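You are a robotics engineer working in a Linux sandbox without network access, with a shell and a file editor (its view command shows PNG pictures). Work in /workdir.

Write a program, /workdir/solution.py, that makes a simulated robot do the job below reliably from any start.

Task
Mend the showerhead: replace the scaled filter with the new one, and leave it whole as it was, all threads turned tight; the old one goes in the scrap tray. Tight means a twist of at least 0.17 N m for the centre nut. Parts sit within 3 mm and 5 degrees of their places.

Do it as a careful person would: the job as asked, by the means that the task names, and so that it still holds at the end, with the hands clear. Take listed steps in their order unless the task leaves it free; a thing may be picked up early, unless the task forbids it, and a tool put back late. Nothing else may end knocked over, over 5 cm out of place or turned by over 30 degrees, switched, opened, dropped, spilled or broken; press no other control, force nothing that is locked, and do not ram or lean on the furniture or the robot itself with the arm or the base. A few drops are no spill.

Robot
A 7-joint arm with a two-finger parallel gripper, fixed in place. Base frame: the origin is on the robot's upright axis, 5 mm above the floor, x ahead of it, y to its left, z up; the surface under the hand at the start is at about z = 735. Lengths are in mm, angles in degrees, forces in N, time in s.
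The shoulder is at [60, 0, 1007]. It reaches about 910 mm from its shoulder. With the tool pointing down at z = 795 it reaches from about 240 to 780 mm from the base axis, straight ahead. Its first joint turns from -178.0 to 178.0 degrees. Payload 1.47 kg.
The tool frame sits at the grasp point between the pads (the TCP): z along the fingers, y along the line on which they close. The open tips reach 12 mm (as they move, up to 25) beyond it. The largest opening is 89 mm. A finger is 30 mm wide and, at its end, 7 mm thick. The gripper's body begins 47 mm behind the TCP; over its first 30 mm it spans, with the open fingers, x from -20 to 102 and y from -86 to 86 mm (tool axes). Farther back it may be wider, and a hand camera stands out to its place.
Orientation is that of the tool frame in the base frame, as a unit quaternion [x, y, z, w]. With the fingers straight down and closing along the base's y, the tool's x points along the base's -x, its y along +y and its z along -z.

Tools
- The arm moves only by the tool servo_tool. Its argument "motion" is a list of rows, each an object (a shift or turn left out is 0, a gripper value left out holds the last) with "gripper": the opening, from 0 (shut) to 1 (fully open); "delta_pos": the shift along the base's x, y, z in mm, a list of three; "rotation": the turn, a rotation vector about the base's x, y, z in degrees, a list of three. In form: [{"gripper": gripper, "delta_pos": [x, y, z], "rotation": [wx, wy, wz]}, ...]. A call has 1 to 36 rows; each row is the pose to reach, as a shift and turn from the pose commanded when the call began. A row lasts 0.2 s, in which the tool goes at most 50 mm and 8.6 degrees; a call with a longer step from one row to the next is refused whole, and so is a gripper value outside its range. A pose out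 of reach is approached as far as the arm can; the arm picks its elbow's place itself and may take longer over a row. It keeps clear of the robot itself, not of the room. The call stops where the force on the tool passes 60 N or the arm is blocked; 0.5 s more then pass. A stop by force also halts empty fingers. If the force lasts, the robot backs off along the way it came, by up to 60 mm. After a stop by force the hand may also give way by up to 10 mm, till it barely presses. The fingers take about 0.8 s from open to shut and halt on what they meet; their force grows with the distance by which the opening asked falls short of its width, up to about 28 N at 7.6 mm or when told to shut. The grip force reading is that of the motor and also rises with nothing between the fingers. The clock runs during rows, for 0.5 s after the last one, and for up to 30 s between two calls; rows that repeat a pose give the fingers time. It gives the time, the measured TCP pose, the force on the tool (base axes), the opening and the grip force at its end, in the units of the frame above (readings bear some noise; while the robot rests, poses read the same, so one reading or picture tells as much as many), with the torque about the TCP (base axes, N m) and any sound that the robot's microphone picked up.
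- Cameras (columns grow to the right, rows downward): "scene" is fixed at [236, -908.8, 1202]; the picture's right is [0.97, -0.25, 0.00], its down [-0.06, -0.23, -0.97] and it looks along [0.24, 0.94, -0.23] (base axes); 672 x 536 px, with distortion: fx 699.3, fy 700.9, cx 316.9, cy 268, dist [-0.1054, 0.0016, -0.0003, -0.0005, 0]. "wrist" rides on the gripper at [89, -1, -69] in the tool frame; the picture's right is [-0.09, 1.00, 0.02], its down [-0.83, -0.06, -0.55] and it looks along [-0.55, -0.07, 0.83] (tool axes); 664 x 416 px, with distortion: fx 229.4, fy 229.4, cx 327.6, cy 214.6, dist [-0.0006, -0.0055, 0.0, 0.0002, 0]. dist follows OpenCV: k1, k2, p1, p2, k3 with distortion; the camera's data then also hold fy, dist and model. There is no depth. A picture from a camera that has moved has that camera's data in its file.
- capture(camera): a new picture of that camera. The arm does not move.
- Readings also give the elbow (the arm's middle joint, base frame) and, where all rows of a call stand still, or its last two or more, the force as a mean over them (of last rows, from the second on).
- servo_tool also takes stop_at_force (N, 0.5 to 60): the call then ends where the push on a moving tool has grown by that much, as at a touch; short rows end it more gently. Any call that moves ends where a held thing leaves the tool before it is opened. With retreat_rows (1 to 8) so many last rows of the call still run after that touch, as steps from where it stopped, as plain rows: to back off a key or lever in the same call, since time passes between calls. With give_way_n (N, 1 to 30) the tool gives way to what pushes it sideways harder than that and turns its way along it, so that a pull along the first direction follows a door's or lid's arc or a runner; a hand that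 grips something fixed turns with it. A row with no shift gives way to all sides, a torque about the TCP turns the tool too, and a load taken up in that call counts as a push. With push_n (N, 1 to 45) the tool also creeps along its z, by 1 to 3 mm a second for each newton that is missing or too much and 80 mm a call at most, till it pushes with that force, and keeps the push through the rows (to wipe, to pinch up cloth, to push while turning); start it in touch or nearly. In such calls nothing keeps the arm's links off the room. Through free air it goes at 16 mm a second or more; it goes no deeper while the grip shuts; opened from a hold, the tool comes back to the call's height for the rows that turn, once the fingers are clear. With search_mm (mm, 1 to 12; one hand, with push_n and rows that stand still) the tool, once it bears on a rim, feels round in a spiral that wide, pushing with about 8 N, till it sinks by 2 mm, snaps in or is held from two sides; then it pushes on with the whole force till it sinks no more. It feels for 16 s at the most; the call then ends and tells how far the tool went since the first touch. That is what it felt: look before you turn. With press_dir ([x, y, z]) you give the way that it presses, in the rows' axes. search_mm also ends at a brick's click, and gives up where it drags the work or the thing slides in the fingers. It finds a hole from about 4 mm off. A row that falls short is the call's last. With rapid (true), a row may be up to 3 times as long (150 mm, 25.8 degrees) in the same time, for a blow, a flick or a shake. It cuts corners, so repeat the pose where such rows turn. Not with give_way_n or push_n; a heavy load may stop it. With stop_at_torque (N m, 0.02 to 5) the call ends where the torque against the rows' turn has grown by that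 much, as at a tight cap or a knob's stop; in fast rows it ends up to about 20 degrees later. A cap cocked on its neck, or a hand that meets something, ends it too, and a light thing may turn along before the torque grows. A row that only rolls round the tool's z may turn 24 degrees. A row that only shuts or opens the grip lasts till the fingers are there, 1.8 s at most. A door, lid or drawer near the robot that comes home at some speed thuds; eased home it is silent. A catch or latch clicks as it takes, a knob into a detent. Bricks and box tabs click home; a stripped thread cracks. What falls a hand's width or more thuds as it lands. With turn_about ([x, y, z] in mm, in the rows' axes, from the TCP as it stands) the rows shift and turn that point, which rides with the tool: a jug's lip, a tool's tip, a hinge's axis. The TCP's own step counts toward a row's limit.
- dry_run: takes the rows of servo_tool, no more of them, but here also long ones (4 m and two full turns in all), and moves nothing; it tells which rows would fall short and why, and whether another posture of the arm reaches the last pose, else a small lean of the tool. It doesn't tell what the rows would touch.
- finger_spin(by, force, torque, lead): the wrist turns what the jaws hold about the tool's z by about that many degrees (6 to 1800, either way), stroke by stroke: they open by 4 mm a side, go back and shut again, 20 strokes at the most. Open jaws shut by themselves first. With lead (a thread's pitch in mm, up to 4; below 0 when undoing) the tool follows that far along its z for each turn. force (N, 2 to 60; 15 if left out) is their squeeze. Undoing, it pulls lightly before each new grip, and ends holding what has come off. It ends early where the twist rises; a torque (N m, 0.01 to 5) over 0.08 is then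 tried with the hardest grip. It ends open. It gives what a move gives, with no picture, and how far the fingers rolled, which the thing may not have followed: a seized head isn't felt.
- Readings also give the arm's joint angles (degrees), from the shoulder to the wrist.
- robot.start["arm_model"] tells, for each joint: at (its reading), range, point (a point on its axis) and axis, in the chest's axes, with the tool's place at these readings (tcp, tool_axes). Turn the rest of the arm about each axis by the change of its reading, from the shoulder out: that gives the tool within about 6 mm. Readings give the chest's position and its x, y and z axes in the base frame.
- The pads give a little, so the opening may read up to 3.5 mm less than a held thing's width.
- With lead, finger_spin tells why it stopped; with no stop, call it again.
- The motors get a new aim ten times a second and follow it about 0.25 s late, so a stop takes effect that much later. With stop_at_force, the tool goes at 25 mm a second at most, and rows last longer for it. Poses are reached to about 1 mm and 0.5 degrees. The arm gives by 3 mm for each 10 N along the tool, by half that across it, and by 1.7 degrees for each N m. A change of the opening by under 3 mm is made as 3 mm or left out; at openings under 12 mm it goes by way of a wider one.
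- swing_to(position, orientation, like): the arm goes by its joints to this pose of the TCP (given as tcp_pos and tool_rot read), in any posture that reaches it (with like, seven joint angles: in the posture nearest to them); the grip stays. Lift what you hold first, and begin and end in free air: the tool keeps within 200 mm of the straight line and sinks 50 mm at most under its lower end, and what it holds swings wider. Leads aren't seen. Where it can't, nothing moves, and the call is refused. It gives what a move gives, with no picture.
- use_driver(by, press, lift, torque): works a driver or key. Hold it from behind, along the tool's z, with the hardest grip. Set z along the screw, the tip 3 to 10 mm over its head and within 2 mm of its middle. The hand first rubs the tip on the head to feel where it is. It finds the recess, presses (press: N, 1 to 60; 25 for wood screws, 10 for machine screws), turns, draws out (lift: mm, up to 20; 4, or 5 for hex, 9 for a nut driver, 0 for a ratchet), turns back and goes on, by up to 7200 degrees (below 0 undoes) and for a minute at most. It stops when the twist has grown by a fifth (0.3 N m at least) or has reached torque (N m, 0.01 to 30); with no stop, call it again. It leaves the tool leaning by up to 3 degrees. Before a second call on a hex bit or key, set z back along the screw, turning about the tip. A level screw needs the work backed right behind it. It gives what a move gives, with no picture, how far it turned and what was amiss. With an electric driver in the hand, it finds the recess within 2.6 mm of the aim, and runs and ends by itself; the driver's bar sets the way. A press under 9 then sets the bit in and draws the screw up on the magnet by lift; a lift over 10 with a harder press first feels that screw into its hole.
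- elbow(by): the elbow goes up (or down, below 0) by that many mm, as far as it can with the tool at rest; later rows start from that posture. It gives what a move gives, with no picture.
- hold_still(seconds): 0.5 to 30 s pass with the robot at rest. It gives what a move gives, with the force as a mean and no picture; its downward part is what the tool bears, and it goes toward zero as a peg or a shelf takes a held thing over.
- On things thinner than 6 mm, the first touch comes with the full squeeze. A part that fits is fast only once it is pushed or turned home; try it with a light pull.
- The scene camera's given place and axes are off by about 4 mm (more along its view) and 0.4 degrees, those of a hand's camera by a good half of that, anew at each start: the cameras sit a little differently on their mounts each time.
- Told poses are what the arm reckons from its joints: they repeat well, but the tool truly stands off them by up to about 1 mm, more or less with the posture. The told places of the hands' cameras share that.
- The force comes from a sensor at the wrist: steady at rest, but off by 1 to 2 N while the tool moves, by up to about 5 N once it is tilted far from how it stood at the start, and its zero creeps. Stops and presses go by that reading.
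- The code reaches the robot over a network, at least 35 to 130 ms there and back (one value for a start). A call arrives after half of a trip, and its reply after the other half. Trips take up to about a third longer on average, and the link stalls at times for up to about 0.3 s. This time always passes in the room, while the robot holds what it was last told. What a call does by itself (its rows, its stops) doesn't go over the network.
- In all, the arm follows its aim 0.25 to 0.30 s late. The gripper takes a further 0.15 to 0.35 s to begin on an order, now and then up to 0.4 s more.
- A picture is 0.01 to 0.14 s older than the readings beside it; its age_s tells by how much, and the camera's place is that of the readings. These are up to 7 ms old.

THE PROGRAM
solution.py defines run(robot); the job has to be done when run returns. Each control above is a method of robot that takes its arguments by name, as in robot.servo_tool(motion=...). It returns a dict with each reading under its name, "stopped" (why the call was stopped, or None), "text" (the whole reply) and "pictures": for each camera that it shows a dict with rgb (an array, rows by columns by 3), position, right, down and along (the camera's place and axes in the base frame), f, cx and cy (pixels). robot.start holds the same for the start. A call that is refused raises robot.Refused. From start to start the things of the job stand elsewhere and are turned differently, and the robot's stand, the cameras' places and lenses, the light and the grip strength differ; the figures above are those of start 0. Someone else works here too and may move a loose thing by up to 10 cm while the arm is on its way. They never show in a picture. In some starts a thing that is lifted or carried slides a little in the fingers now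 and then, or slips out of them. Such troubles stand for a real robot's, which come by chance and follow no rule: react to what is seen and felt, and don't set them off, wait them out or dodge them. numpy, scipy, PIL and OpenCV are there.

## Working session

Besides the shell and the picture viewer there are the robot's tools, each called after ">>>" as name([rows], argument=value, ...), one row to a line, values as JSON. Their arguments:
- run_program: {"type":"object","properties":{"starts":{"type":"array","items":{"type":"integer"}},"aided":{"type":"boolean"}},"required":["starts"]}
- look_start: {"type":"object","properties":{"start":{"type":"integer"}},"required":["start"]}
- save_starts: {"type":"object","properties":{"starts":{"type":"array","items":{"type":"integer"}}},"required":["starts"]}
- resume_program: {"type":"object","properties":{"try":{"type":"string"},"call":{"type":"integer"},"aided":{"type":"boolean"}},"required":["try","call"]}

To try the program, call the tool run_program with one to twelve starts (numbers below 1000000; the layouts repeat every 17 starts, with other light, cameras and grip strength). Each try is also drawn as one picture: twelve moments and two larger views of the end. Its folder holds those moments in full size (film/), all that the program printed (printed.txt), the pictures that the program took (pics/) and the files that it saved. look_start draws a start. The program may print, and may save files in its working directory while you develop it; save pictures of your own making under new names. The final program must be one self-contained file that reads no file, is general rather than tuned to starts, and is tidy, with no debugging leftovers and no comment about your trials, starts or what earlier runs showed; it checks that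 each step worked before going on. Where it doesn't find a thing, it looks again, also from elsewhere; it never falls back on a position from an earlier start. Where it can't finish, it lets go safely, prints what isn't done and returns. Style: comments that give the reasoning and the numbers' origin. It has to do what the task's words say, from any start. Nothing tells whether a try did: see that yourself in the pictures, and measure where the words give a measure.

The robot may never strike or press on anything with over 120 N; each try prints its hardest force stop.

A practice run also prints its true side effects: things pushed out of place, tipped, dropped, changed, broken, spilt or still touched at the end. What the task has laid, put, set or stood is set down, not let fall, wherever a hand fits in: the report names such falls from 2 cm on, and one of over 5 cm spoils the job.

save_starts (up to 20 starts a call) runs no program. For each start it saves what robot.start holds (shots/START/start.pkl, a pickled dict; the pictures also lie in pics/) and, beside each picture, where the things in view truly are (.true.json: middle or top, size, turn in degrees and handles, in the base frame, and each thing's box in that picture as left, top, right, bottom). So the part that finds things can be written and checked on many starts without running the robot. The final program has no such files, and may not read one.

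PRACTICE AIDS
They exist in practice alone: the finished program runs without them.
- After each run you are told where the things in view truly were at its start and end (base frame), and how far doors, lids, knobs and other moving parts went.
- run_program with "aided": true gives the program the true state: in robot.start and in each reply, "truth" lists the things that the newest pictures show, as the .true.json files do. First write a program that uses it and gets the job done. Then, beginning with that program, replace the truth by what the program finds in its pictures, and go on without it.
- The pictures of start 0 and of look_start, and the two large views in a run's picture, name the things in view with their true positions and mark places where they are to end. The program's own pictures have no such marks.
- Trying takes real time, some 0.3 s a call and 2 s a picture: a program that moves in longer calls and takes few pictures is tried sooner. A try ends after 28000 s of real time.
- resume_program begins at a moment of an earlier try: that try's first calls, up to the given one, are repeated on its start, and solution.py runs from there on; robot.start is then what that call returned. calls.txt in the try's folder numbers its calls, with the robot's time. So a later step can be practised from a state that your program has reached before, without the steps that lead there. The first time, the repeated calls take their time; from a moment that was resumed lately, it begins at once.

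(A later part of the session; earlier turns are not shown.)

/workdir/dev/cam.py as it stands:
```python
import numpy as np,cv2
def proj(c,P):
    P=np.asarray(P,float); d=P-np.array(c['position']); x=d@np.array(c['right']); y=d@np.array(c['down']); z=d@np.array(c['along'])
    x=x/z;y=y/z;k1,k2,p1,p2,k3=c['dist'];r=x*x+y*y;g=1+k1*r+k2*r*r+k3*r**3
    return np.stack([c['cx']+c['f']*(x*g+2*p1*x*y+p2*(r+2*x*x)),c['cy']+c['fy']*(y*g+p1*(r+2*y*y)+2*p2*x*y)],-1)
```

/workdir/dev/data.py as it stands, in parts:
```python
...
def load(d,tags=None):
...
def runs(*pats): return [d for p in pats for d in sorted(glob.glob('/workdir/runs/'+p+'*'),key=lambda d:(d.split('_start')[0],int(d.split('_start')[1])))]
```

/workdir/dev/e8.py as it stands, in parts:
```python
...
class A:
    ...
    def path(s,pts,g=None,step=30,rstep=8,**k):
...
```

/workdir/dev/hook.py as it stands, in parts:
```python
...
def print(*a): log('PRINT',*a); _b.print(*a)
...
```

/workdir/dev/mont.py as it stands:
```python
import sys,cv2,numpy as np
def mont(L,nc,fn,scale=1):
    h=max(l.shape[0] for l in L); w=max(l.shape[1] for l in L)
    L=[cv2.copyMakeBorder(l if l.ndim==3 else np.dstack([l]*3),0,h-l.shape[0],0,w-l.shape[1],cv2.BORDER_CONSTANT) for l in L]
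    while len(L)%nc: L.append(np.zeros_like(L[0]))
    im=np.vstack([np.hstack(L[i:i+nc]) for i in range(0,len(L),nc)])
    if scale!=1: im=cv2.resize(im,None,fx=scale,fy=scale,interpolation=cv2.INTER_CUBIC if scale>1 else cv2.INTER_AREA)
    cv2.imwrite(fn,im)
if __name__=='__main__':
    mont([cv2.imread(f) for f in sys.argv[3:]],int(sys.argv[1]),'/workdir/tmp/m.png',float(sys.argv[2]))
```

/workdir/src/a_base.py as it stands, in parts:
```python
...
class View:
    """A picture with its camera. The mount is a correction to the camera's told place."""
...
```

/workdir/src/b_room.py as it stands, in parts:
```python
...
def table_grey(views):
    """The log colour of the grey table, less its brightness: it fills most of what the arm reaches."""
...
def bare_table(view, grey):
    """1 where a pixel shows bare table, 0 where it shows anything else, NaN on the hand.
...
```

```bash
cd /workdir && sed -n 330,600p src/d_job.py
```

```text
    def stand_up(self, part, centre, axis):
        """Park a fallen part, turned upright by the hand's lean. From upside down it only gets to its side."""
        pose, lean, tilt = self.room.righting_grip(part, centre, axis)
        self.travel(raised(pose, part.radius + 25), part.opening)
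        self.grasp(part, pose, part.radius + 20)
        # Carry it by the point that will be its height over the table once it is down.
        upward = (attitude(pose) * attitude(np.append(pose[:4], lean)).inv()).apply(UP)
        part.place = centre + (part.height - part.drop(tilt)) * upward
        self.lift(part)
        self.park(part, lean)

    def lift(self, part):
        """Lift the gripped part straight up, off the stud if it is on it."""
        arm, top = self.arm, part.place
        self.held, self.in_hand, part.place = part, arm.tool.inv().apply(top - arm.tcp), None
        self.in_hand[1] = 0         # the fingers have centred it
        part.turned -= arm.pose[3]
        rise = self.over_stud(part, MARGIN)[2] - top[2] if distance(top, self.stud) < 10 else 25
        gripped = arm.pose
        risen = arm.go(raised(gripped, rise), step=8)
        self.check_held()
        if not risen:
            arm.go(gripped)
            self.release(part)
            raise Mishap(f"the {part.name} didn't come away")

    def release(self, part):
        arm = self.arm
        part.place, self.held = self.held_top(), None
        part.turned += arm.pose[3]
        arm.grip(part.opening - 4)
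        arm.go(hover(arm.pose))

    def set_down(self, part, place, heading, lean):
        """Lower the held part until it stands, and let go. Tells whether it did stand at that height."""
        arm = self.arm
        pose = pose_holding(self.in_hand, place, heading, lean)
        self.travel(raised(pose, 35))
        touched = arm.feel(raised(pose, 6), step=4) or arm.feel(raised(pose, -8), force=3)
        self.check_held()
        if touched and arm.tcp[2] - pose[2] < 10:
            self.release(part)
            return True
        arm.go(raised(pose, 35))
        return False

    def park(self, part, lean=None):
        lean = self.arm.pose[4] if lean is None else lean
        for _ in range(3):
            place, heading = self.room.parking_place(part, lean, self.arm.pose[3], self.shunned)
            if self.set_down(part, place, heading, lean):
                part.place[2] = place[2]
                seen = self.sighted(part, part.place, 18)
                if seen is None:
                    raise Mishap(f"the {part.name} doesn't stand where it was put")
                part.place = seen
                return
            self.shunned.append(place)
        raise Trouble(f"the {part.name} can't be set down")

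    def scrap(self, part):
        """Stand the part in the tray, after a look whether that is still where it was."""
        room, lean = self.room, self.arm.pose[4]
        for _ in range(3):
            cost, heading = room.grip_heading(part, self.scrap_place(part), lean, self.arm.pose[3])
            if cost > 1e5:
                raise Mishap("the scrap tray is out of reach with this grip")
            self.travel(pose_holding(self.in_hand, self.scrap_place(part) + 60 * UP, heading, lean))
            tray = find_tray([self.arm.look()], self.grey, room.tray[0], 200, room.table)
            if tray and distance(tray[0], room.tray[0]) < 15:
                if not self.set_down(part, self.scrap_place(part), heading, lean):
                    raise Mishap(f"the {part.name} didn't reach the tray's floor")
                if self.sighted(part, part.place, 25, least=0.25) is None:
                    raise Mishap(f"the {part.name} doesn't show in the tray")
                return
            if not tray:
                self.park(part)
                tray = find_tray(self.look_again(), self.grey, self.stud, 480, room.table)
            if not tray:
                raise Trouble("the scrap tray is not to be seen")
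            room.place_tray(tray)
            if not self.held:
                break
        raise Mishap("the scrap tray was moved")

    # ------------------------------------------------------------ work at the stud

    def steered(self, top):
        """The next pose on the held part's way to top. The arm settles up to 1 off, so aim by what it reads."""
        return self.arm.pose + np.append((top - self.held_top()) * [0.7, 0.7, 1], [0, 0])

    def line_up(self, part, heading):
        """Bring the held part to just over the stud's end."""
        arm = self.arm
        self.travel(pose_holding(self.in_hand, self.over_stud(part, MARGIN), heading, arm.pose[4]))
        if part is not self.nut and slid(part, *self.as_gripped, arm.look()) > 0.7:     # the holes have 1.3 of play
            raise Mishap(f"the {part.name} has slid in the fingers")
        for gap in (12, 8, 4):
            arm.go(self.steered(self.over_stud(part, gap)))

    def back_off(self, part, why):
        self.check_held()
        self.arm.go(raised(self.arm.pose, self.over_stud(part, MARGIN)[2] - self.held_top()[2]), step=8)
        part.upset = True
        raise Mishap(why)

    def fit(self, part):
        """Slide the held part down the stud onto its seat."""
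        arm, aim, snags = self.arm, self.seat(part), 0
        self.line_up(part, self.room.grip_heading(part, aim, arm.pose[4], -part.turned)[1])
        while True:
            before = self.held_top()[2] - aim[2]
            touched = arm.feel(self.steered(aim + max(before - 8, -4) * UP), step=2 if before > 12 else 1)
            self.check_held()
            left = self.held_top()[2] - aim[2]
            if left < (1.5 if touched else -3):
                break
            if touched and before - left < 1:
                snags += 1
                if snags > 2:
                    self.back_off(part, f"the {part.name} sticks {left:.0f} mm over its seat")
                arm.go(arm.pose, arm.pose, push_n=6, search_mm=3, press_dir=[0, 0, -1])
                aim[:2] = self.held_top()[:2]
        self.release(part)
        part.place = self.seat(part)
        seen = self.sighted(part, part.place, 6)
        if seen is None or distance(seen, self.stud) > 2.5:
            raise Mishap(f"the {part.name} doesn't sit in its place")

    def nut_stroke(self):
        """The lean and the two end headings with which the nut is best turned."""
        strokes = [(self.room.sweep(self.nut, lean), lean) for lean in LEANS]
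        (_, low, high), lean = min(strokes, key=lambda stroke: stroke[0][0] + LEAN_COST * abs(stroke[1]))
        return lean, low, high

    def nut_pose(self, heading, lean):
        return self.nut.grip_pose(self.nut.place, heading, lean)

    def regrip_nut(self, heading, lean):
        """Let the nut go, turn back to the heading and take it again. Gives the force read while clear of it."""
        arm = self.arm
        arm.grip(self.nut.opening - 4)
        arm.roll_to(self.nut_pose(heading, lean))
        idle = arm.upward_force()
        arm.grip(0)
        if abs(arm.opening - 2 * self.nut.radius) > 4:
            arm.grip(self.nut.opening)
            arm.go(hover(arm.pose))
            raise Mishap("the centre nut is not on the stud")
        return idle

    def thread_holds(self, pose, idle):
        """Pull up from the pose: a nut in its thread holds back, a free one comes along."""
        for rise in PULLS:
            self.arm.go(raised(pose, rise))
            if self.arm.upward_force() < idle - 2.5:
                self.arm.go(pose)
                return True
        return False

    def feel_for_nut(self):
        """Whether the nut is on the stud; if so, its place is taken from the touch."""
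        top = self.touch_head(0, self.nut.seat + 12, self.nut.seat - 3)
        if top:
            self.nut.place = np.append(self.stud[:2], top)
        return bool(top)

    def unscrew(self):
        """Undo the nut stroke by stroke, rising with it, and lift it off."""
        arm, nut = self.arm, self.nut
        lean, low, high = self.nut_stroke()
        self.travel(raised(self.nut_pose(low, lean), 25), nut.opening - 4)
        if arm.feel(self.nut_pose(low, lean), step=3):
            arm.go(hover(arm.pose))
            raise Mishap("the fingers didn't get down beside the centre nut")
        for _ in range(int(12 * 360 / (high - low))):          # the stud has room for 8 turns
            idle = self.regrip_nut(low, lean)
            arm.roll_to(self.nut_pose(high, lean))
            nut.place[2] = min(nut.place[2] + PITCH * (high - low) / 360, self.over_stud(nut, 0)[2])
            if not self.thread_holds(self.nut_pose(high, lean), idle):
                nut.place[2] += PULLS[-1]
                return self.lift(nut)
        raise Trouble("the centre nut doesn't come off")

    def screw_on(self, nut):
        """Start the held nut on its thread, turn it tight, and feel that it is down on the face."""
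        arm = self.arm
        lean = arm.pose[4]
        _, low, high = self.room.sweep(nut, lean)
        self.line_up(nut, high)
        idle = arm.upward_force()
        if not arm.feel(self.steered(self.over_stud(nut, -6)), step=1):
            self.back_off(nut, "the centre nut missed the stud")
        top = self.held_top()
        turn = [pose_holding(self.in_hand, top, heading, lean) for heading in np.arange(high, low - 1, -5)]
        arm.go(*turn, push_n=3, press_dir=[0, 0, -1])
        if not self.thread_holds(raised(arm.pose, 3 * GIVE), idle):
            self.back_off(nut, "the centre nut didn't catch its thread")
        self.release(nut)
        nut.place[:2] = self.stud[:2]
        twist = self.tighten()
        arm.grip(nut.opening)
        arm.go(raised(arm.pose, 30))
        if not self.feel_for_nut():
            raise Mishap("the centre nut is not on the stud")
        if nut.place[2] > self.seat(nut)[2] + 1.5:
            self.unscrew()
            raise Mishap("the centre nut jammed before it was down")
        print(f"The centre nut is down on the face and tight at {twist:.2f} N m.")

    def tighten(self):
        """Run the nut down until it resists, then turn in small steps. Gives the twist reached."""
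        arm, nut = self.arm, self.nut
        lean, low, high = self.nut_stroke()
        self.travel(raised(self.nut_pose(high, lean), 25))
        arm.feel(self.nut_pose(high, lean), step=3)
        firm, bears = [], False
        for _ in range(int(12 * 360 / (high - low))):
            self.regrip_nut(high, lean)
            nut.place[2] = max(nut.place[2] - PITCH * (high - low) / 360, self.seat(nut)[2])
            # The twist grows by 0.016 a degree once the nut bears, and a stop comes some 10 degrees late.
            if not bears and arm.roll_to(self.nut_pose(low, lean), turn=8, stop_at_torque=0.1):
                bears = arm.twist > 0.08
                continue
            for heading in np.arange(arm.pose[3] - 3, low - 4, -3):
                arm.go(self.nut_pose(heading, lean))
                firm += [arm.twist] * (arm.twist > FIRM)
                # Readings chatter, so three must agree. Slick pads may slide before the twist aimed at.
                if len(firm) >= 3 and min(firm[-3:]) > TIGHT or len(firm) > 12:
                    return np.median(firm[-3:])
            bears = bool(firm)
        raise Trouble("the centre nut doesn't get tight")

    def leave(self):
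        """End with nothing in the fingers and the hand well over the work."""
        arm = self.arm
        try:
            if self.held:
                self.park(self.held)
        except Trouble:
            if self.held:
                arm.feel(raised(arm.pose, self.room.table - arm.pose[2]), step=3)
        arm.grip(min(arm.opening + 14, WIDEST))
        poses = raised(arm.pose, np.arange(0, 130, 10))
        arm.go(poses[max(reachable(poses, arm.swivel, 10).sum() - 1, 0)])


def persist(step):
    """Do the step, and begin it anew after a mishap."""
    for _ in range(ATTEMPTS):
        try:
            return step()
        except Mishap as mishap:
            print(f"Mishap: {mishap}.")
    raise Trouble(f"{ATTEMPTS} attempts have failed")


def run(robot):
    job = Job(robot)
    steps = job.steps()
    try:
        while steps:
            persist(steps[0][1])
            steps.pop(0)
        print("The showerhead is mended.")
    except (Trouble, robot.Refused) as trouble:
        print(f"Stopped: {trouble}. Not done: {', '.join(name for name, _ in steps)}.")
    job.leave()
```

```bash
cd /workdir && cat src/c_parts.py; cat dev/hook.py dev/roomplot.py dev/data.py dev/t1.py dev/maps.py dev/build.sh
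```

```text
# ---------------------------------------------------------------- the parts

@dataclass(eq=False)
class Part:
    """A round part. Its sizes are those of the middling head, until that has been measured."""
    name: str
    radius: float
    height: float
    depth: float                # how far under its top the fingertips take it
    seat: float                 # its top on the stud, above the spray face's top
    warmth: tuple               # the range of log(red / blue) on its top
    edges: tuple                # radii of the circles that show on its top
    dots: tuple = ()            # radii of its rings of nozzles
    underside: tuple = ()       # radii of circles that show only from below; none if its ends are alike
    upset: bool = False         # whether it may have fallen over
    place: np.ndarray = None    # the middle of its top; None while it is carried
    turned: float = 0.0         # how far it is turned from how it first stood

    @property
    def opening(self):
        """The opening that leaves 8 a side."""
        return 2 * self.radius + 16

    def grip_pose(self, place, heading, lean):
        return tips_at(place - self.depth * UP, 2 * self.radius, heading, lean)

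    def drop(self, tilt):
        """How far its lowest point lies under its centre at that tilt."""
        return np.abs(unit(tilt)).T @ [self.height / 2, self.radius]

    def resize(self, scale):
        for name in ("radius", "height", "depth", "seat", "edges", "dots", "underside"):
            setattr(self, name, np.multiply(getattr(self, name), scale))


def head_parts():
    return (Part("centre nut", 12.6, 14.5, 12.0, 14.5, (-0.25, 0.25), (11.4,), underside=(2.8,)),
            Part("spray face", 28.0, 28.0, 15.0, 0.0, (-0.3, 0.35), (27.6,), (22.55, 17.0), (23.0,)),
            Part("spreader disc", 22.4, 8.7, 7.3, -4.3, (-3.0, -0.35), (21.8, 4.4)),
            Part("scaled filter", 20.3, 27.1, 12.0, -13.0, (0.25, 3.0), (19.8, 4.3)),
            Part("new filter", 20.3, 27.1, 12.0, -13.0, (-0.35, 0.2), (20.0, 17.4, 7.6, 4.3)))


def edge_map(log, blur):
    """An image's edges as complex numbers: the step's height, and twice the angle of its normal."""
    along_0, along_1 = np.gradient(cv2.GaussianBlur(log, (0, 0), blur) * (4 * blur), axis=(0, 1))
    edges = ((along_0 + 1j * along_1) ** 2).mean(axis=2)
    return edges / (np.sqrt(np.abs(edges)) + 1e-6)


def marks(view, grid, cell):
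    """What the view shows on a flat grid: edges, dark dots, log(red / blue), and where it sees at all."""
    pixel = np.linalg.norm(grid.mean(axis=(0, 1)) - view.eye) / view.picture["f"]
    blur = max(0.7 * pixel / cell, 0.7)
    patch = view.sample(grid)
    shown = view.sample(grid, view.hand_mask().astype(np.float32)) == 0
    patch[np.isnan(patch)] = np.median(view.log)
    # Nozzles are 2.6 across. Closing fills them in, but leaves the chrome's broad reflections.
    light = cv2.GaussianBlur(patch.mean(axis=2), (0, 0), 0.5 / cell)
    size = int(2.6 / cell) * 2 + 1
    dots = cv2.morphologyEx(light, cv2.MORPH_BLACKHAT, cv2.getStructuringElement(cv2.MORPH_ELLIPSE, (size, size)))
    shown = ndimage.binary_erosion(shown, iterations=int(2 * blur) + 1, border_value=1)
    return edge_map(patch, blur) * shown, dots * shown, patch[..., 0] - patch[..., 2], shown


def ring_scores(part, edges, dots, cell, scale=1.0):
    """For each grid point, from 0 to 1, how fully the part's circles show round it."""
    steps = plane((0, 0), (int(scale * part.radius / cell) + 3) * cell, cell, 0)
    offset = steps[..., 0] + 1j * steps[..., 1]
    width = max(0.5, 0.6 * cell)

    def rings(radii):
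        # A wide circle tells more than a small one, but not in proportion.
        weight = sum(np.exp(-0.5 * ((np.abs(offset) - scale * r) / width) ** 2) / np.sqrt(r) for r in radii)
        return weight / weight.sum()

    def match(image, kernel):
        return cv2.filter2D(image.astype(np.float32), -1, kernel.astype(np.float32), borderType=cv2.BORDER_CONSTANT)

    edges = edges / (np.abs(edges) + 0.12)          # a step of 12 % counts half
    kernel = rings(part.edges) * np.exp(2j * np.angle(offset))
    score = match(edges.real, kernel.real) + match(edges.imag, kernel.imag)
    if len(part.dots):
        between = [np.mean(part.dots), part.dots[0] + 2.8]
        score = 0.4 * score + 1.5 * match(dots / (dots + 0.15), rings(part.dots) - rings(between))
    return score


def spot(views, grey, part, middle, half, tops):
    """Where the views agree on the part's top, at one of the given heights. Gives score and place."""
    cell, best = 1.5, (0.0, None)
    across = int(1.3 * part.radius / cell)
    for top in tops:
        grid = plane(middle, half, cell, top)
        total = count = 0
        for view in views:
            edges, dots, warmth, shown = marks(view, grid, cell)
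            warmth = ndimage.uniform_filter(warmth, across) - (grey[0] - grey[2])
            shown = ndimage.minimum_filter(shown, across)
            # A cell of slack each way allows for the error of the camera's mount.
            score = ndimage.maximum_filter(ring_scores(part, edges, dots, cell), 3)
            total = total + score * shown * (warmth > part.warmth[0]) * (warmth < part.warmth[1])
            count = count + shown
        score = ndimage.uniform_filter(total / (count + 0.1 * len(views)), 3)
        peak = np.unravel_index(score.argmax(), score.shape)
        if score[peak] > best[0]:
            best = (score[peak], grid[peak])
    return best


def fit_top(view, part, guess, reach, sizes=(1.0,)):
    """Fit the part's top within reach of guess, at its height. Gives middle, seeming size and score."""
    cell = 0.4
    grid = plane(guess, reach + max(sizes) * part.radius + 4, cell, guess[2])
    edges, dots, _, _ = marks(view, grid, cell)
    near = np.linalg.norm(grid - guess, axis=2) <= reach
    scores = np.array([ring_scores(part, edges, dots, cell, size) * near for size in sizes])
    which, *peak = np.unravel_index(scores.argmax(), scores.shape)
    middle, size = grid[tuple(peak)].copy(), sizes[which]
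    # Refine on spokes: where each one crosses each circle, weighted by how clearly it does.
    spokes, slide = unit(np.arange(0, 360, 2.0)).T, np.arange(-1.6, 1.61, 0.1)
    dotted = len(part.dots) > 0         # reflections shift the chrome's edge, but not its nozzles
    for tolerance in (0.8, 0.5, 0.3, 0.3):
        rows, misses, weights = [], [], []
        for radius in part.dots if dotted else part.edges:
            points = middle[:2] + spokes[:, None] * (size * radius + slide)[:, None]
            index = np.moveaxis(points - grid[0, 0, :2], -1, 0) / cell
            profile = ndimage.map_coordinates(dots if dotted else edges, index, order=3)
            if not dotted:
                profile = (profile * (spokes @ [1, -1j])[:, None] ** 2).real
            height, miss = np.maximum(profile.max(axis=1), 0), slide[profile.argmax(axis=1)]
            clear = height ** 2 / (height ** 2 + np.percentile(height, 70 if dotted else 40) ** 2 + 0.03 ** 2)
            rows.append(np.column_stack([spokes, np.full(len(spokes), radius * (len(sizes) > 1))]))
            misses.append(miss)
            weights.append(np.sqrt(radius * clear) / (1 + (miss / tolerance) ** 2))
        weights = np.concatenate(weights)
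        change = np.linalg.lstsq(np.vstack(rows) * weights[:, None], np.concatenate(misses) * weights, rcond=1e-3)[0]
        middle[:2] += change[:2]
        size += change[2]
    return middle, size, float(scores.max())


def outline_scores(part, views, edges, bodies):
    """For each body (centre and axis), from 0 to 1, how fully the views show the part's outline there."""
    # In a frame with x toward the eye: the near rim, the half of the far rim that shows, and the two flanks.
    rim, half = unit(np.arange(-82.5, 270, 15)).T, part.height / 2
    outline = np.array([(*(part.radius * spoke), z, -spoke[1], spoke[0], 0)
                        for z, spokes in ((half, rim), (-half, rim[:12])) for spoke in spokes]
                       + [(0, y, z, 0, 0, 1) for y in (-part.radius, part.radius) for z in (-half / 2, 0, half / 2)])
    total = count = 0
    for view, image in zip(views, edges):
        sight = view.eye - bodies[:, :3]
        axis = bodies[:, 3:] * np.sign((bodies[:, 3:] * sight).sum(axis=1, keepdims=True))
        aside = normalised(np.cross(axis, sight))
        frames = np.stack([np.cross(aside, axis), aside, axis], axis=1)
        points = bodies[:, None, :3] + outline[:, :3] @ frames
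        course = (view.project(points + outline[:, 3:] @ frames) - view.project(points)) @ [1j, 1]
        match = -(view.sample(points, image) @ [1, 1j] * np.exp(-2j * np.angle(course))).real
        total, count = total + np.nansum(match, axis=1), count + np.isfinite(match).sum(axis=1)
    return total / (count + 0.1 * len(views) * len(outline))


def fit_body(part, views, centres):
    """Fit the part, however it lies, near any of the centres. Gives score, centre and axis."""
    axes = [(*(np.sin(tilt) * unit(angle)), np.cos(tilt))
            for tilt, step in ((0, 360), (0.35, 60), (0.75, 36), (np.pi / 2, 40)) for angle in range(0, 360, step)]
    bodies = np.array([(*centre, *axis) for centre in centres for axis in axes])
    pixel = np.linalg.norm(centres.mean(axis=0) - views[0].eye) / views[0].picture["f"]
    chance = np.random.default_rng(0)
    # Keep the best and scatter new ones round them, ever closer and on ever sharper edges.
    for spread in 2.5 * 0.75 ** np.arange(9):
        edges = []
        for view in views:
            image = np.where(view.hand_mask(), np.nan, edge_map(view.log, max(0.6 * spread / pixel, 0.7)))
            edges.append(np.float32(np.dstack([image.real, image.imag]) / (np.abs(image) + 0.05)[..., None]))
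        scores = np.concatenate([outline_scores(part, views, edges, bodies[first:first + 5000])
                                 for first in range(0, len(bodies), 5000)])
        best = bodies[np.argsort(-scores)[:int(60 * spread)]]
        bodies = np.repeat(best, 30, axis=0)
        bodies += chance.normal(0, 0.7 * spread, bodies.shape) * np.repeat([1, 1 / part.radius], 3)
        bodies[:, 3:] = normalised(bodies[:, 3:])
    return scores.max(), best[0, :3], best[0, 3:]


def top_direction(part, views, centre, axis):
    """Which way the fitted part's top faces, as told by the end that shows best."""
    if not len(part.underside):
        return axis * np.sign(axis[2])
    view, axis = max(product(views, (axis, -axis)), key=lambda pair: normalised(pair[0].eye - centre) @ pair[1])
    cell, aside = 0.4, normalised(np.cross(axis, view.eye - centre))
    end = plane((0, 0), part.radius + 6, cell, part.height / 2)
    edges, dots, _, _ = marks(view, centre + end @ [aside, np.cross(axis, aside), axis], cell)
    scores = ring_scores(replace(part, edges=part.underside, dots=()), edges, dots, cell)
    return -axis if scores[distance(end, (0, 0)) < 2].max() > 0.35 else axis


def likely_cells(views, grey, part, grid):
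    """The grid points at which most views show something other than bare table, and of the part's hue."""
    bare = np.array([view.sample(grid, bare_table(view, grey)) for view in views])
    warmth = np.array([view.sample(grid, cv2.GaussianBlur(view.log, (0, 0), 1.5) - grey) for view in views]) @ [1, 0, -1]
    count = np.isfinite(bare).sum(axis=0)
    alike = ((warmth > part.warmth[0]) & (warmth < part.warmth[1]) & (bare < 0.8)).sum(axis=0)
    return (alike > 0.3 * count) & ((bare > 0.8).sum(axis=0) <= 0.2 * count) & (count >= min(2, len(views)))


def slid(part, top, before, after):
    """How far the held part has moved in the fingers since the view before, which had its top at top.

    The camera rides with the fingers, so the part should still fill the very same pixels.
    """
    cell, reach = 0.2, 20
    grid = plane(top, 0.66 * part.radius + reach * cell, cell, top[2])
    was, now = [before.sample(grid, view.log.mean(axis=2)) for view in (before, after)]
    was, now = [cv2.GaussianBlur(patch, (0, 0), 2) - cv2.GaussianBlur(patch, (0, 0), 8) for patch in (was, now)]
    match = cv2.matchTemplate(now, was[reach:-reach, reach:-reach], cv2.TM_CCOEFF_NORMED)
    return cell * distance(np.unravel_index(match.argmax(), match.shape), (reach, reach))


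def calibrate(sightings, radius, height=None):
    """Find the camera's mount and the spray face's middle and scale from (view, middle, size) sightings.

    An error of the mount turns with the hand while the face stays put, which tells them apart.
    Only the camera's place along the tool needs the face's height, as felt.
    """
    rim = np.column_stack([unit(np.arange(0, 360, 60.0)).T, np.zeros(6)]) * radius
    seen = [view.project(middle + size * rim) for view, middle, size in sightings]

    def misses(unknown):
        pixels = []
        for (view, _, _), target in zip(sightings, seen):
            view.remount(unknown[:6])
            pixels.append((view.project(unknown[6:9] + unknown[9] * rim) - target).ravel() / 0.8)
        felt = [] if height is None else [(unknown[8] - height) / 0.1]
        return np.concatenate([*pixels, unknown[:3] / 2.5, unknown[3:6] / 0.25, felt])     # the mount's stated spread

    before = [view.mount for view, _, _ in sightings]
    fit = least_squares(misses, [0] * 6 + [*sightings[-1][1], 1.0], loss="soft_l1", f_scale=2.0)
    for (view, _, _), mount in zip(sightings, before):
        view.remount(mount)
    return fit.x[:6], fit.x[6:9], fit.x[9]




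# ---------------- dev hook
import pickle as _pk, builtins as _b, sys as _sys, traceback as _tb
_LOG=open('log.txt','w'); _CALLS=open('mycalls.txt','w')
def log(*a):
    _b.print(*a,file=_LOG,flush=True); _b.print('#',*a,file=_CALLS,flush=True)
def print(*a): log('PRINT',*a); _b.print(*a)
np.set_printoptions(precision=2,suppress=True,linewidth=200,legacy='1.25')
def _stack(n=2):
    f=_sys._getframe(n); st=[]
    while f and f.f_code.co_name!='run': st.append(f.f_code.co_name); f=f.f_back
    return [s for s in st if s not in('_send','go','<lambda>','f','w','keep','look')]
class Spy:
    def __init__(s,r):
        s.r=r; s.start=r.start; s.Refused=r.Refused; s.truth={}; s.last=r.start; s.pics=[]; s.n=0; s.j=np.zeros(7); s.dev=0; s.tw=[]; s.F=0; s.upd(r.start)
        for c in ('scene','wrist'):
            if c in r.start.get('pictures',{}): s.keep(r.start,c)
    def upd(s,r):
        for t in r.get('truth',[]) or []: s.truth[t['name']]=t
    def keep(s,r,c):
        p=dict(r['pictures'][c]); p['rgb']=None; st=_stack()
        s.pics.append(dict(tag='/'.join(st[::-1]),cam=c,pic=p,truth=dict(s.truth),state={k:v for k,v in s.last.items() if k not in('pictures','truth')}))
    def save(s): _pk.dump(s.pics,open('shots.pkl','wb'))
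    def __getattr__(s,n):
        def f(**k):
            r=getattr(s.r,n)(**k); s.upd(r); s.n+=1
            if 'tcp_pos' in r:
                s.last=r; s.j=np.maximum(s.j,np.abs(r['joint angles'])*(s.n>40)); s.F=max(s.F,np.linalg.norm(r['contact_force']))
                x=Rotation.from_quat(r['tool_rot']).apply([1,0,0]); p=np.array([*r['tcp_pos'],direction(x),np.degrees(np.arcsin(x[2]))])
                if s.n>40: s.dev=max(s.dev,np.linalg.norm(arm_points(p[None],_JOB.arm.swivel)[0,-1]-r['elbow']))
                if _stack()[:1]==['tighten']: s.tw.append(r['torque'][2])
                ex=[l for l in r['text'].split('\n') if l.split(':')[0] not in('t','tcp_pos','tool_rot','contact_force','torque','opening','gripper_force','joint angles','elbow','chest position','chest axes',"joints allow a turn about the tool's z of",'stops so far') and 'as was asked' not in l and 'amount asked' not in l]
                fr=_sys._getframe(1).f_locals; cmd=fr['rows'][-1] if 'rows' in fr else None
                _b.print(s.n,n[:4],'/'.join(_stack()[:2]),r['t'],'' if cmd is None else (cmd.round(1),(r['tcp_pos']-cmd[:3]).round(1)).__repr__().replace('array','').replace(' ',''),'F',r['contact_force'],'Tz',r['torque'][2],'o',r['opening'],'j3',r['joint angles'][2],*[e[:110] for e in ex],file=_CALLS,flush=True)
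            if n=='capture': s.keep(r,k['camera'])
            return r
        return f
def _wrap(owner,name,fmt):
    g=owner[name] if isinstance(owner,dict) else getattr(owner,name)
    def w(*a,**k):
        r=g(*a,**k); log(name,*fmt(r,*a)); return r
    owner.__setitem__(name,w) if isinstance(owner,dict) else setattr(owner,name,w)
def _true(part):
    t=_SPY.truth.get({'new filter':'filter'}.get(part.name,part.name))
    return '' if not t else 'true %s tilt %s yaw %s'%([*t['centre'][:2],t['foot_top_z'][1]],t['tilt'],t['yaw'])
_wrap(globals(),'fit_top',lambda r,v,p,g,*a:('pic%d'%(len(_SPY.pics)-1),'/'.join(_stack()[:2]),p.name,r[0],'off',(r[0]-g)[:2],'k %.3f s %.2f'%r[1:],_true(p)))
_wrap(globals(),'calibrate',lambda r,*a:r)
_wrap(globals(),'spot',lambda r,v,g,p,*a:(p.name,r,_true(p)))
_wrap(globals(),'fit_body',lambda r,p,v,c:(p.name,'n',len(c),'s %.2f'%r[0],r[1],'tilt %.0f'%np.degrees(np.arccos(abs(r[2][2]))),_true(p)))
_wrap(globals(),'top_direction',lambda r,*a:(r,))
_wrap(Room,'righting_grip',lambda r,*a:(r,'roll %.0f'%(r[0][3]-bearing(r[0]))))
_wrap(globals(),'find_tray',lambda r,*a:(r,))
_wrap(globals(),'find_rig',lambda r,*a:(r,))
_wrap(Job,'choose_swivel',lambda r,j:(j.arm.swivel,))
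_wrap(Job,'touch_head',lambda r,j,*a:(r,j.nut_stroke()))
_wrap(Job,'choose_grip',lambda r,j,p,*a:(p.name,r,'roll %.0f'%(r[3]-bearing(r))))
_wrap(Job,'release',lambda r,j,p:(p.name,p.place,'over table %.2f'%(p.place[2]-p.height-j.room.table),'over seat',p.place-j.seat(p),'in hand',j.in_hand,'t',j.arm.reading['t']))
_wrap(globals(),'slid',lambda r,p,*a:(p.name,r))
_init=Job.__init__
def _i(s,r): global _JOB; _JOB=s; _init(s,r)
Job.__init__=_i
_run=run
def run(robot):
    global _SPY
    _SPY=Spy(robot)
    try: _run(_SPY)
    except Exception: log(_tb.format_exc()); raise
    finally:
        _SPY.save(); log('SUM calls',_SPY.n,'t',_SPY.last['t'],'j',_SPY.j[[0,2,4,6]].round(),'swivel %.0f elbow %.0f F %.0f'%(_JOB.arm.swivel,_SPY.dev,_SPY.F),'tw',len(_SPY.tw),_SPY.tw[-7:])
        if _JOB.room: np.savez_compressed('room.npz',h=_JOB.room.heights,o=_JOB.room.grid[0,0])
import sys,numpy as np,cv2,glob
sys.path.insert(0,'dev')
ims=[]
for d in sys.argv[1:]:
    r=np.load(d+'/room.npz'); h=r['h']
    im=cv2.applyColorMap(np.clip(h/400*255,0,255).astype(np.uint8),cv2.COLORMAP_TURBO); im[h==0]=255
    im=cv2.resize(im[::-1,::-1],(536,536),interpolation=cv2.INTER_NEAREST)
    f=sorted(glob.glob(d+'/pics/*scene.png'))[0]
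    w=sorted(glob.glob(d+'/pics/*wrist.png'),key=lambda f:int(f.split('/')[-1].split('_')[0]))[15]
    ims.append(np.hstack([im,cv2.resize(cv2.imread(f),(672,536)),cv2.resize(cv2.imread(w),(800,536))]))
im=np.vstack(ims); s=0.75 if len(ims)<3 else 0.55
cv2.imwrite('tmp/m.png',cv2.resize(im,None,fx=s,fy=s,interpolation=cv2.INTER_AREA))
import glob,pickle,cv2,numpy as np,sys
sys.path.insert(0,'/workdir/dev')
from mont import mont
from cam import proj
def load(d,tags=None):
    S=pickle.load(open(d+'/shots.pkl','rb')); F=sorted(glob.glob(d+'/pics/*.png'),key=lambda f:(int(f.split('/')[-1].split('_')[0]),f))
    assert len(F)>=len(S),(len(F),len(S))
    out=[]
    for s,f in zip(S,F):
        s['file']=f
        if tags is None or s['tag'].startswith(tags):
            s['pic']['rgb']=cv2.imread(f)[...,::-1].copy(); out.append(s)
    return out
def runs(*pats): return [d for p in pats for d in sorted(glob.glob('/workdir/runs/'+p+'*'),key=lambda d:(d.split('_start')[0],int(d.split('_start')[1])))]
import sys,time; sys.path.insert(0,'/workdir/dev')
from data import *
for f in ('a_base','b_room','c_parts','d_job'): exec(open(f'/workdir/src/{f}.py').read())
np.set_printoptions(precision=0,suppress=True,linewidth=200)
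def draw(R,t,name=''):
    im=cv2.applyColorMap(np.uint8(np.sqrt(R.heights/390)*255),cv2.COLORMAP_TURBO); im=cv2.resize(im,None,fx=2,fy=2,interpolation=cv2.INTER_NEAREST)
    for n,o in t.items():
        if 'centre' in o:
            p=(np.array(o['centre'][:2])-R.grid[0,0,:2])/3+1; cv2.polylines(im,[np.int32(cv2.boxPoints(((p[1],p[0]),(o['size'][1]/3,o['size'][0]/3),-o['yaw'])))],True,(255,255,255),1)
            if o['size'][2]>40: cv2.putText(im,n[:3]+'%d/%d'%(o['size'][2],R.at(R.heights,np.array([o['centre']]))[0]),(int(p[1])-25,int(p[0])),0,.4,(255,255,255))
    cv2.putText(im,name,(4,14),0,.5,(255,255,255))
    return im
def build(d):
    S=[s for s in load(d,('survey',)) if s['cam']=='wrist'][:13]
    if not S: return
    t=S[-1]['truth']; F=t['spray face']; T=t['filter']['foot_top_z'][0]; top=lambda n:np.r_[t[n]['centre'][:2],t[n]['foot_top_z'][1]]
    V=[View(s['pic'],s['state']) for s in S]; P=head_parts()
    grey=table_grey(V[:7]); c,ang=find_rig(V,grey); stud=top('spray face'); tray=find_tray(V,grey,stud,480,T)
    for p in P: p.place=stud+p.seat*UP
    P[4].place=top('filter'); return Room(type('A',(),{'swivel':0.})(),V,grey,T,stud,ang,tray,P),t
if __name__=='__main__':
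  L=[]
  for d in runs(*sys.argv[1:]):
    r=build(d)
    if not r: continue
    R,t=r; o=[]
    stops=[(p,p.place) for p in R.parts]+[(R.parts[3],np.append(R.tray[0],R.table+31))]
    for R.arm.swivel in (0,-65,65):
        b=min([(R.sweep(R.parts[0],l),l) for l in LEANS],key=lambda s:s[0][0]+LEAN_COST*abs(s[1]))
        c=max(min((R.grip_heading(*s,l,0)[0]+LEAN_COST*abs(l),l,i) for l in LEANS) for i,s in enumerate(stops))
        o.append('| %.0f l%.0f #%d'%c+' sweep %.0f l%.0f %s'%(b[0][0],b[1],np.array(b[0][1:])-bearing(R.stud)))
    print(d[-11:],*o)
    L.append(draw(R,t,d[-7:]))
  mont(L,5,'/workdir/tmp/m.png')
import sys; sys.path.insert(0,'dev')
from data import *
out=[]
for r in runs(*sys.argv[1:]):
    try: h=np.load(r+'/room.npz')['h']
    except Exception: continue
    h=h[::-1,::-1][25:-25,25:-25]; im=cv2.applyColorMap(np.uint8(h/400*255),cv2.COLORMAP_TURBO); im[h==0]=255; im=cv2.resize(im,None,fx=2,fy=2,interpolation=0); cv2.putText(im,r.split('start')[1],(4,212),0,.5,(0,0,0),2); out.append(im)
mont(out,6,'tmp/m.png')
#!/bin/sh
# dev/build.sh [final | extra dev files]
cd /workdir
if [ "$1" = final ]; then cat src/*.py > solution.py; else cat src/*.py dev/hook.py "$@" > solution.py; fi
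python3 -m py_compile solution.py && rm -rf __pycache__ && wc -l solution.py
```

```bash
cd /workdir && python3 dev/roomplot.py runs/028_start117; ls runs/028_start117; cat runs/028_start117/printed.txt; grep -E "release|choose_grip|PRINT|SUM|find_" runs/028_start117/log.txt | cut -c1-200
```

```text
calls.txt
film
film.png
log.txt
mycalls.txt
pics
printed.txt
room.npz
shots.pkl
solution.py
The centre nut is down on the face and tight at 0.40 N m.
The showerhead is mended.
find_rig (array([530., 250.]), 273)
find_rig (array([535., 245.]), 267)
find_tray (array([664., -22.]), 92)
release centre nut [430.57 268.91 755.45] over table 1.68 over seat [-102.29   24.19  -75.66] in hand [-0.28  0.   12.85] t 347.8
choose_grip spray face [532.93 244.89 823.28  27.38   0.  ] roll 0
release spray face [358.49 340.93 768.05] over table 0.29 over seat [-174.44   96.04  -48.5 ] in hand [0.29 0.   6.75] t 421.2
choose_grip spreader disc [532.93 244.89 828.37  27.38   0.  ] roll 0
release spreader disc [412.78 179.16 749.37] over table 0.83 over seat [-120.15  -65.72  -62.9 ] in hand [ 0.26  0.   16.13] t 457.9
choose_grip scaled filter [532.93 244.89 815.51   7.38   0.  ] roll -20
find_tray (array([665., -24.]), 92)
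release scaled filter [664.46 -21.74 770.91] over table 4.05 over seat [ 131.53 -266.63  -32.7 ] in hand [ 0.67  0.   11.89] t 488.0
choose_grip new filter [556.   357.5  778.76  27.38   0.  ] roll -8
release new filter [532.68 244.79 803.46] over table 36.60 over seat [-0.25 -0.1  -0.15] in hand [-0.45  0.   12.04] t 529.5
choose_grip spreader disc [412.43 179.   764.64  27.38   0.  ] roll 0
release spreader disc [533.08 244.95 811.64] over table 63.10 over seat [ 0.15  0.06 -0.63] in hand [ 0.35  0.   15.56] t 560.6
choose_grip spray face [358.17 340.69 774.48  27.38   0.  ] roll -21
choose_grip spray face [369.15 414.68 774.48  27.38   0.  ] roll -26
release spray face [533.54 244.98 816.36] over table 48.60 over seat [ 0.61  0.09 -0.2 ] in hand [0.4  0.   6.94] t 652.0
choose_grip centre nut [431.42 269.8  767.26  27.38   0.  ] roll -9
release centre nut [533.23 244.47 837.12] over table 82.80 over seat [ 0.3  -0.42  6.13] in hand [ 0.43  0.   12.38] t 688.5
PRINT The centre nut is down on the face and tight at 0.40 N m.
PRINT The showerhead is mended.
SUM calls 558 t 915.1 j [ 57.  29.  12. 119.] swivel 0 elbow 41 F 7 tw 8 [0.16, 0.24, 0.19, 0.15, 0.36, 0.4, 0.43]
```

View /workdir/tmp/m.png

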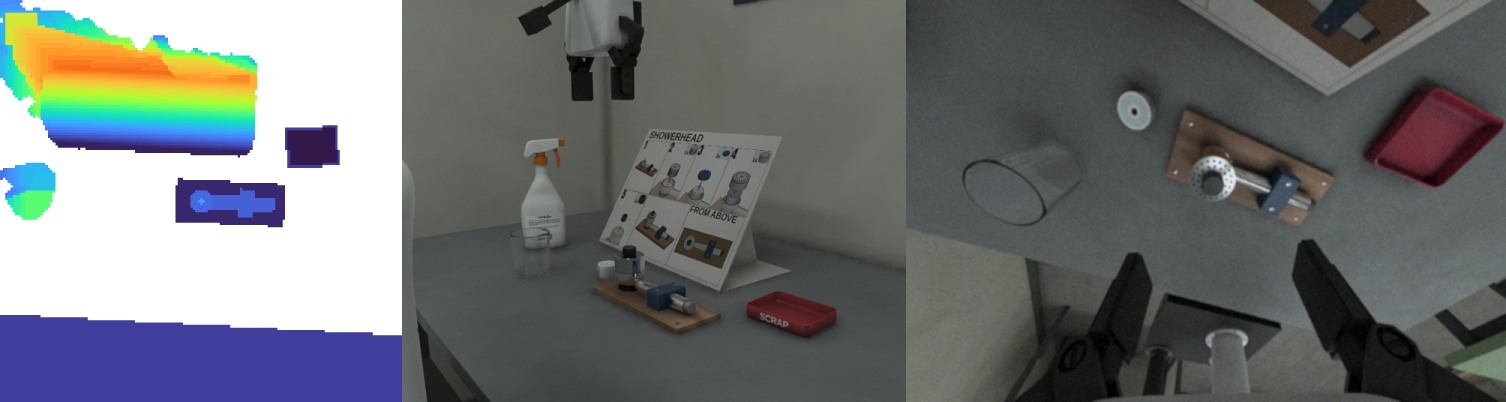

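```bash
cd /workdir && cat > dev/t25.py <<'E'
import sys; sys.path.insert(0,'/workdir/dev')
from data import *
for f in ('a_base','b_room','c_parts','d_job'): exec(open(f'/workdir/src/{f}.py').read())
d=sys.argv[1]
S=[s for s in load(d,('persist/survey','survey')) if s['cam']=='wrist'][:13]
V=[View(s['pic'],s['state']) for s in S]
grey=table_grey(V[:7]); L=[]
for v in V[int(sys.argv[2]):]:
    m=bare_table(v,grey); im=v.picture['rgb'][...,::-1].astype(float)*1.5
    im[m==0]*=[0.6,0.6,1.3]
    L.append(np.uint8(np.clip(im,0,255)))
mont(L[:9],3,'/workdir/tmp/m.png')
E
python3 dev/t25.py runs/028_start117 4
```

```text
(no output)
```

View /workdir/tmp/m.png

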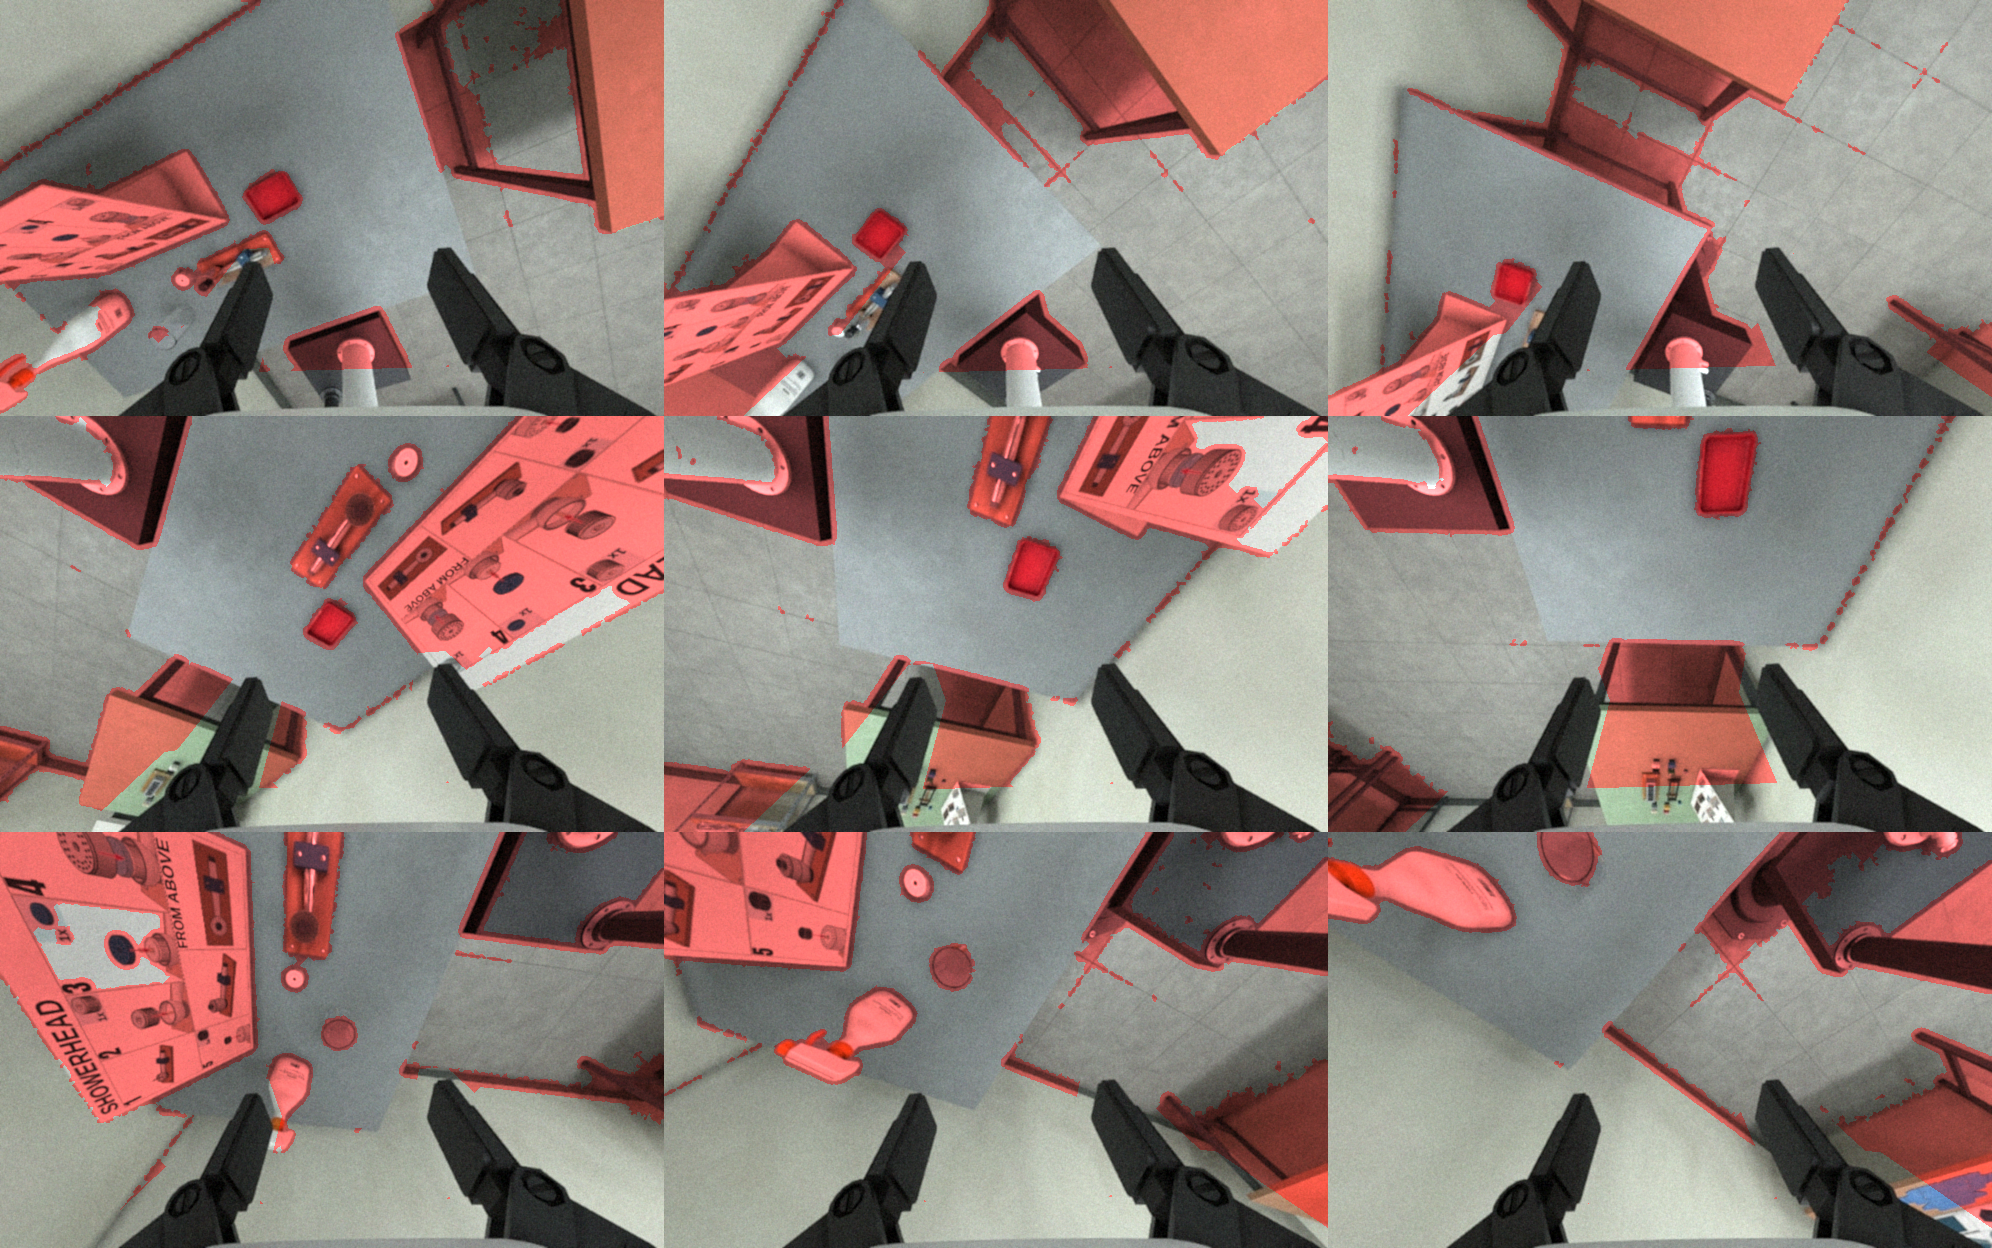

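```bash
cd /workdir && python3 - <<'E'
import glob,json,collections,numpy as np
D=collections.defaultdict(list)
for f in glob.glob('shots/*/pics/*scene*.true.json'):
    t=json.load(open(f))
    t=t if isinstance(t,list) else t.get('things',t)
    for o in t:
        if 'size' in o: D[o['name']].append(o['size'])
for k,v in D.items(): v=np.array(v); print(k,len(v),v.min(0),v.max(0))
E
python3 - <<'E'
import sys; sys.path.insert(0,'/workdir/dev')
from data import *
for d in runs('015','016','017','018','019','02'):
    try: S=pickle.load(open(d+'/shots.pkl','rb'))
    except Exception: continue
    t=S[min(14,len(S)-1)]['truth']
    if 'tumbler' in t: print(d[14:],t['tumbler']['centre'],t['tumbler']['size'],t['spray face']['centre'])
E
```

```text
filter 77 [39. 39. 26.] [42. 42. 28.]
spray face 77 [54. 54. 27.] [58. 58. 29.]
centre nut 77 [24. 24. 14.] [26. 26. 15.]
scrap 76 [115.  87.] [123.  93.]
shower gel bottle 10 [ 68.  44. 185.] [ 68.  44. 185.]
scrap tray 20 [122.  93.  23.] [128.  99.  25.]
brown bottle 9 [ 48.  48. 122.] [ 48.  48. 122.]
tumbler 23 [80. 78. 92.] [80. 78. 92.]
toilet roll 14 [112. 112.  98.] [112. 112.  98.]
spray bottle 5 [111.  58. 270.] [111.  58. 270.]
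perforated bin 2 [202. 202. 360.] [202. 202. 360.]
junior shampoo bottle 8 [ 76.  47. 205.] [ 76.  47. 205.]
cream cleaner 2 [ 80.  48. 215.] [ 80.  48. 215.]
emptied perforated bin 2 [202. 202. 360.] [202. 202. 360.]
015_start4 [489.0, -456.0, 787.0] [80.0, 78.0, 92.0] [526.0, 32.0, 805.0]
015_start6 [190.0, -591.0, 781.0] [80.0, 78.0, 92.0] [508.0, -358.0, 798.0]
015_start12 [281.0, -311.0, 790.0] [80.0, 78.0, 92.0] [389.0, -452.0, 806.0]
015_start23 [189.0, -591.0, 781.0] [80.0, 78.0, 92.0] [508.0, -358.0, 798.0]
016_start4 [489.0, -456.0, 787.0] [80.0, 78.0, 92.0] [526.0, 32.0, 805.0]
017_start6 [189.0, -591.0, 781.0] [80.0, 78.0, 92.0] [508.0, -358.0, 798.0]
017_start12 [490.0, -270.0, 790.0] [80.0, 78.0, 92.0] [389.0, -452.0, 806.0]
017_start23 [189.0, -591.0, 781.0] [80.0, 78.0, 92.0] [508.0, -358.0, 798.0]
018_start12 [490.0, -270.0, 790.0] [80.0, 78.0, 92.0] [389.0, -452.0, 806.0]
018_start40 [190.0, -591.0, 781.0] [80.0, 78.0, 92.0] [508.0, -358.0, 798.0]
020_start67 [421.0, 254.0, 791.0] [80.0, 78.0, 92.0] [507.0, 442.0, 805.0]
023_start0 [531.0, -9.0, 781.0] [80.0, 78.0, 92.0] [568.0, 317.0, 800.0]
024_start4 [489.0, -456.0, 787.0] [80.0, 78.0, 92.0] [526.0, 32.0, 805.0]
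025_start3 [354.0, 236.0, 783.0] [80.0, 78.0, 92.0] [579.0, 278.0, 798.0]
026_start6 [190.0, -591.0, 781.0] [80.0, 78.0, 92.0] [508.0, -358.0, 798.0]
026_start12 [490.0, -270.0, 790.0] [80.0, 78.0, 92.0] [389.0, -452.0, 806.0]
027_start16 [421.0, 254.0, 791.0] [80.0, 78.0, 92.0] [507.0, 442.0, 805.0]
```

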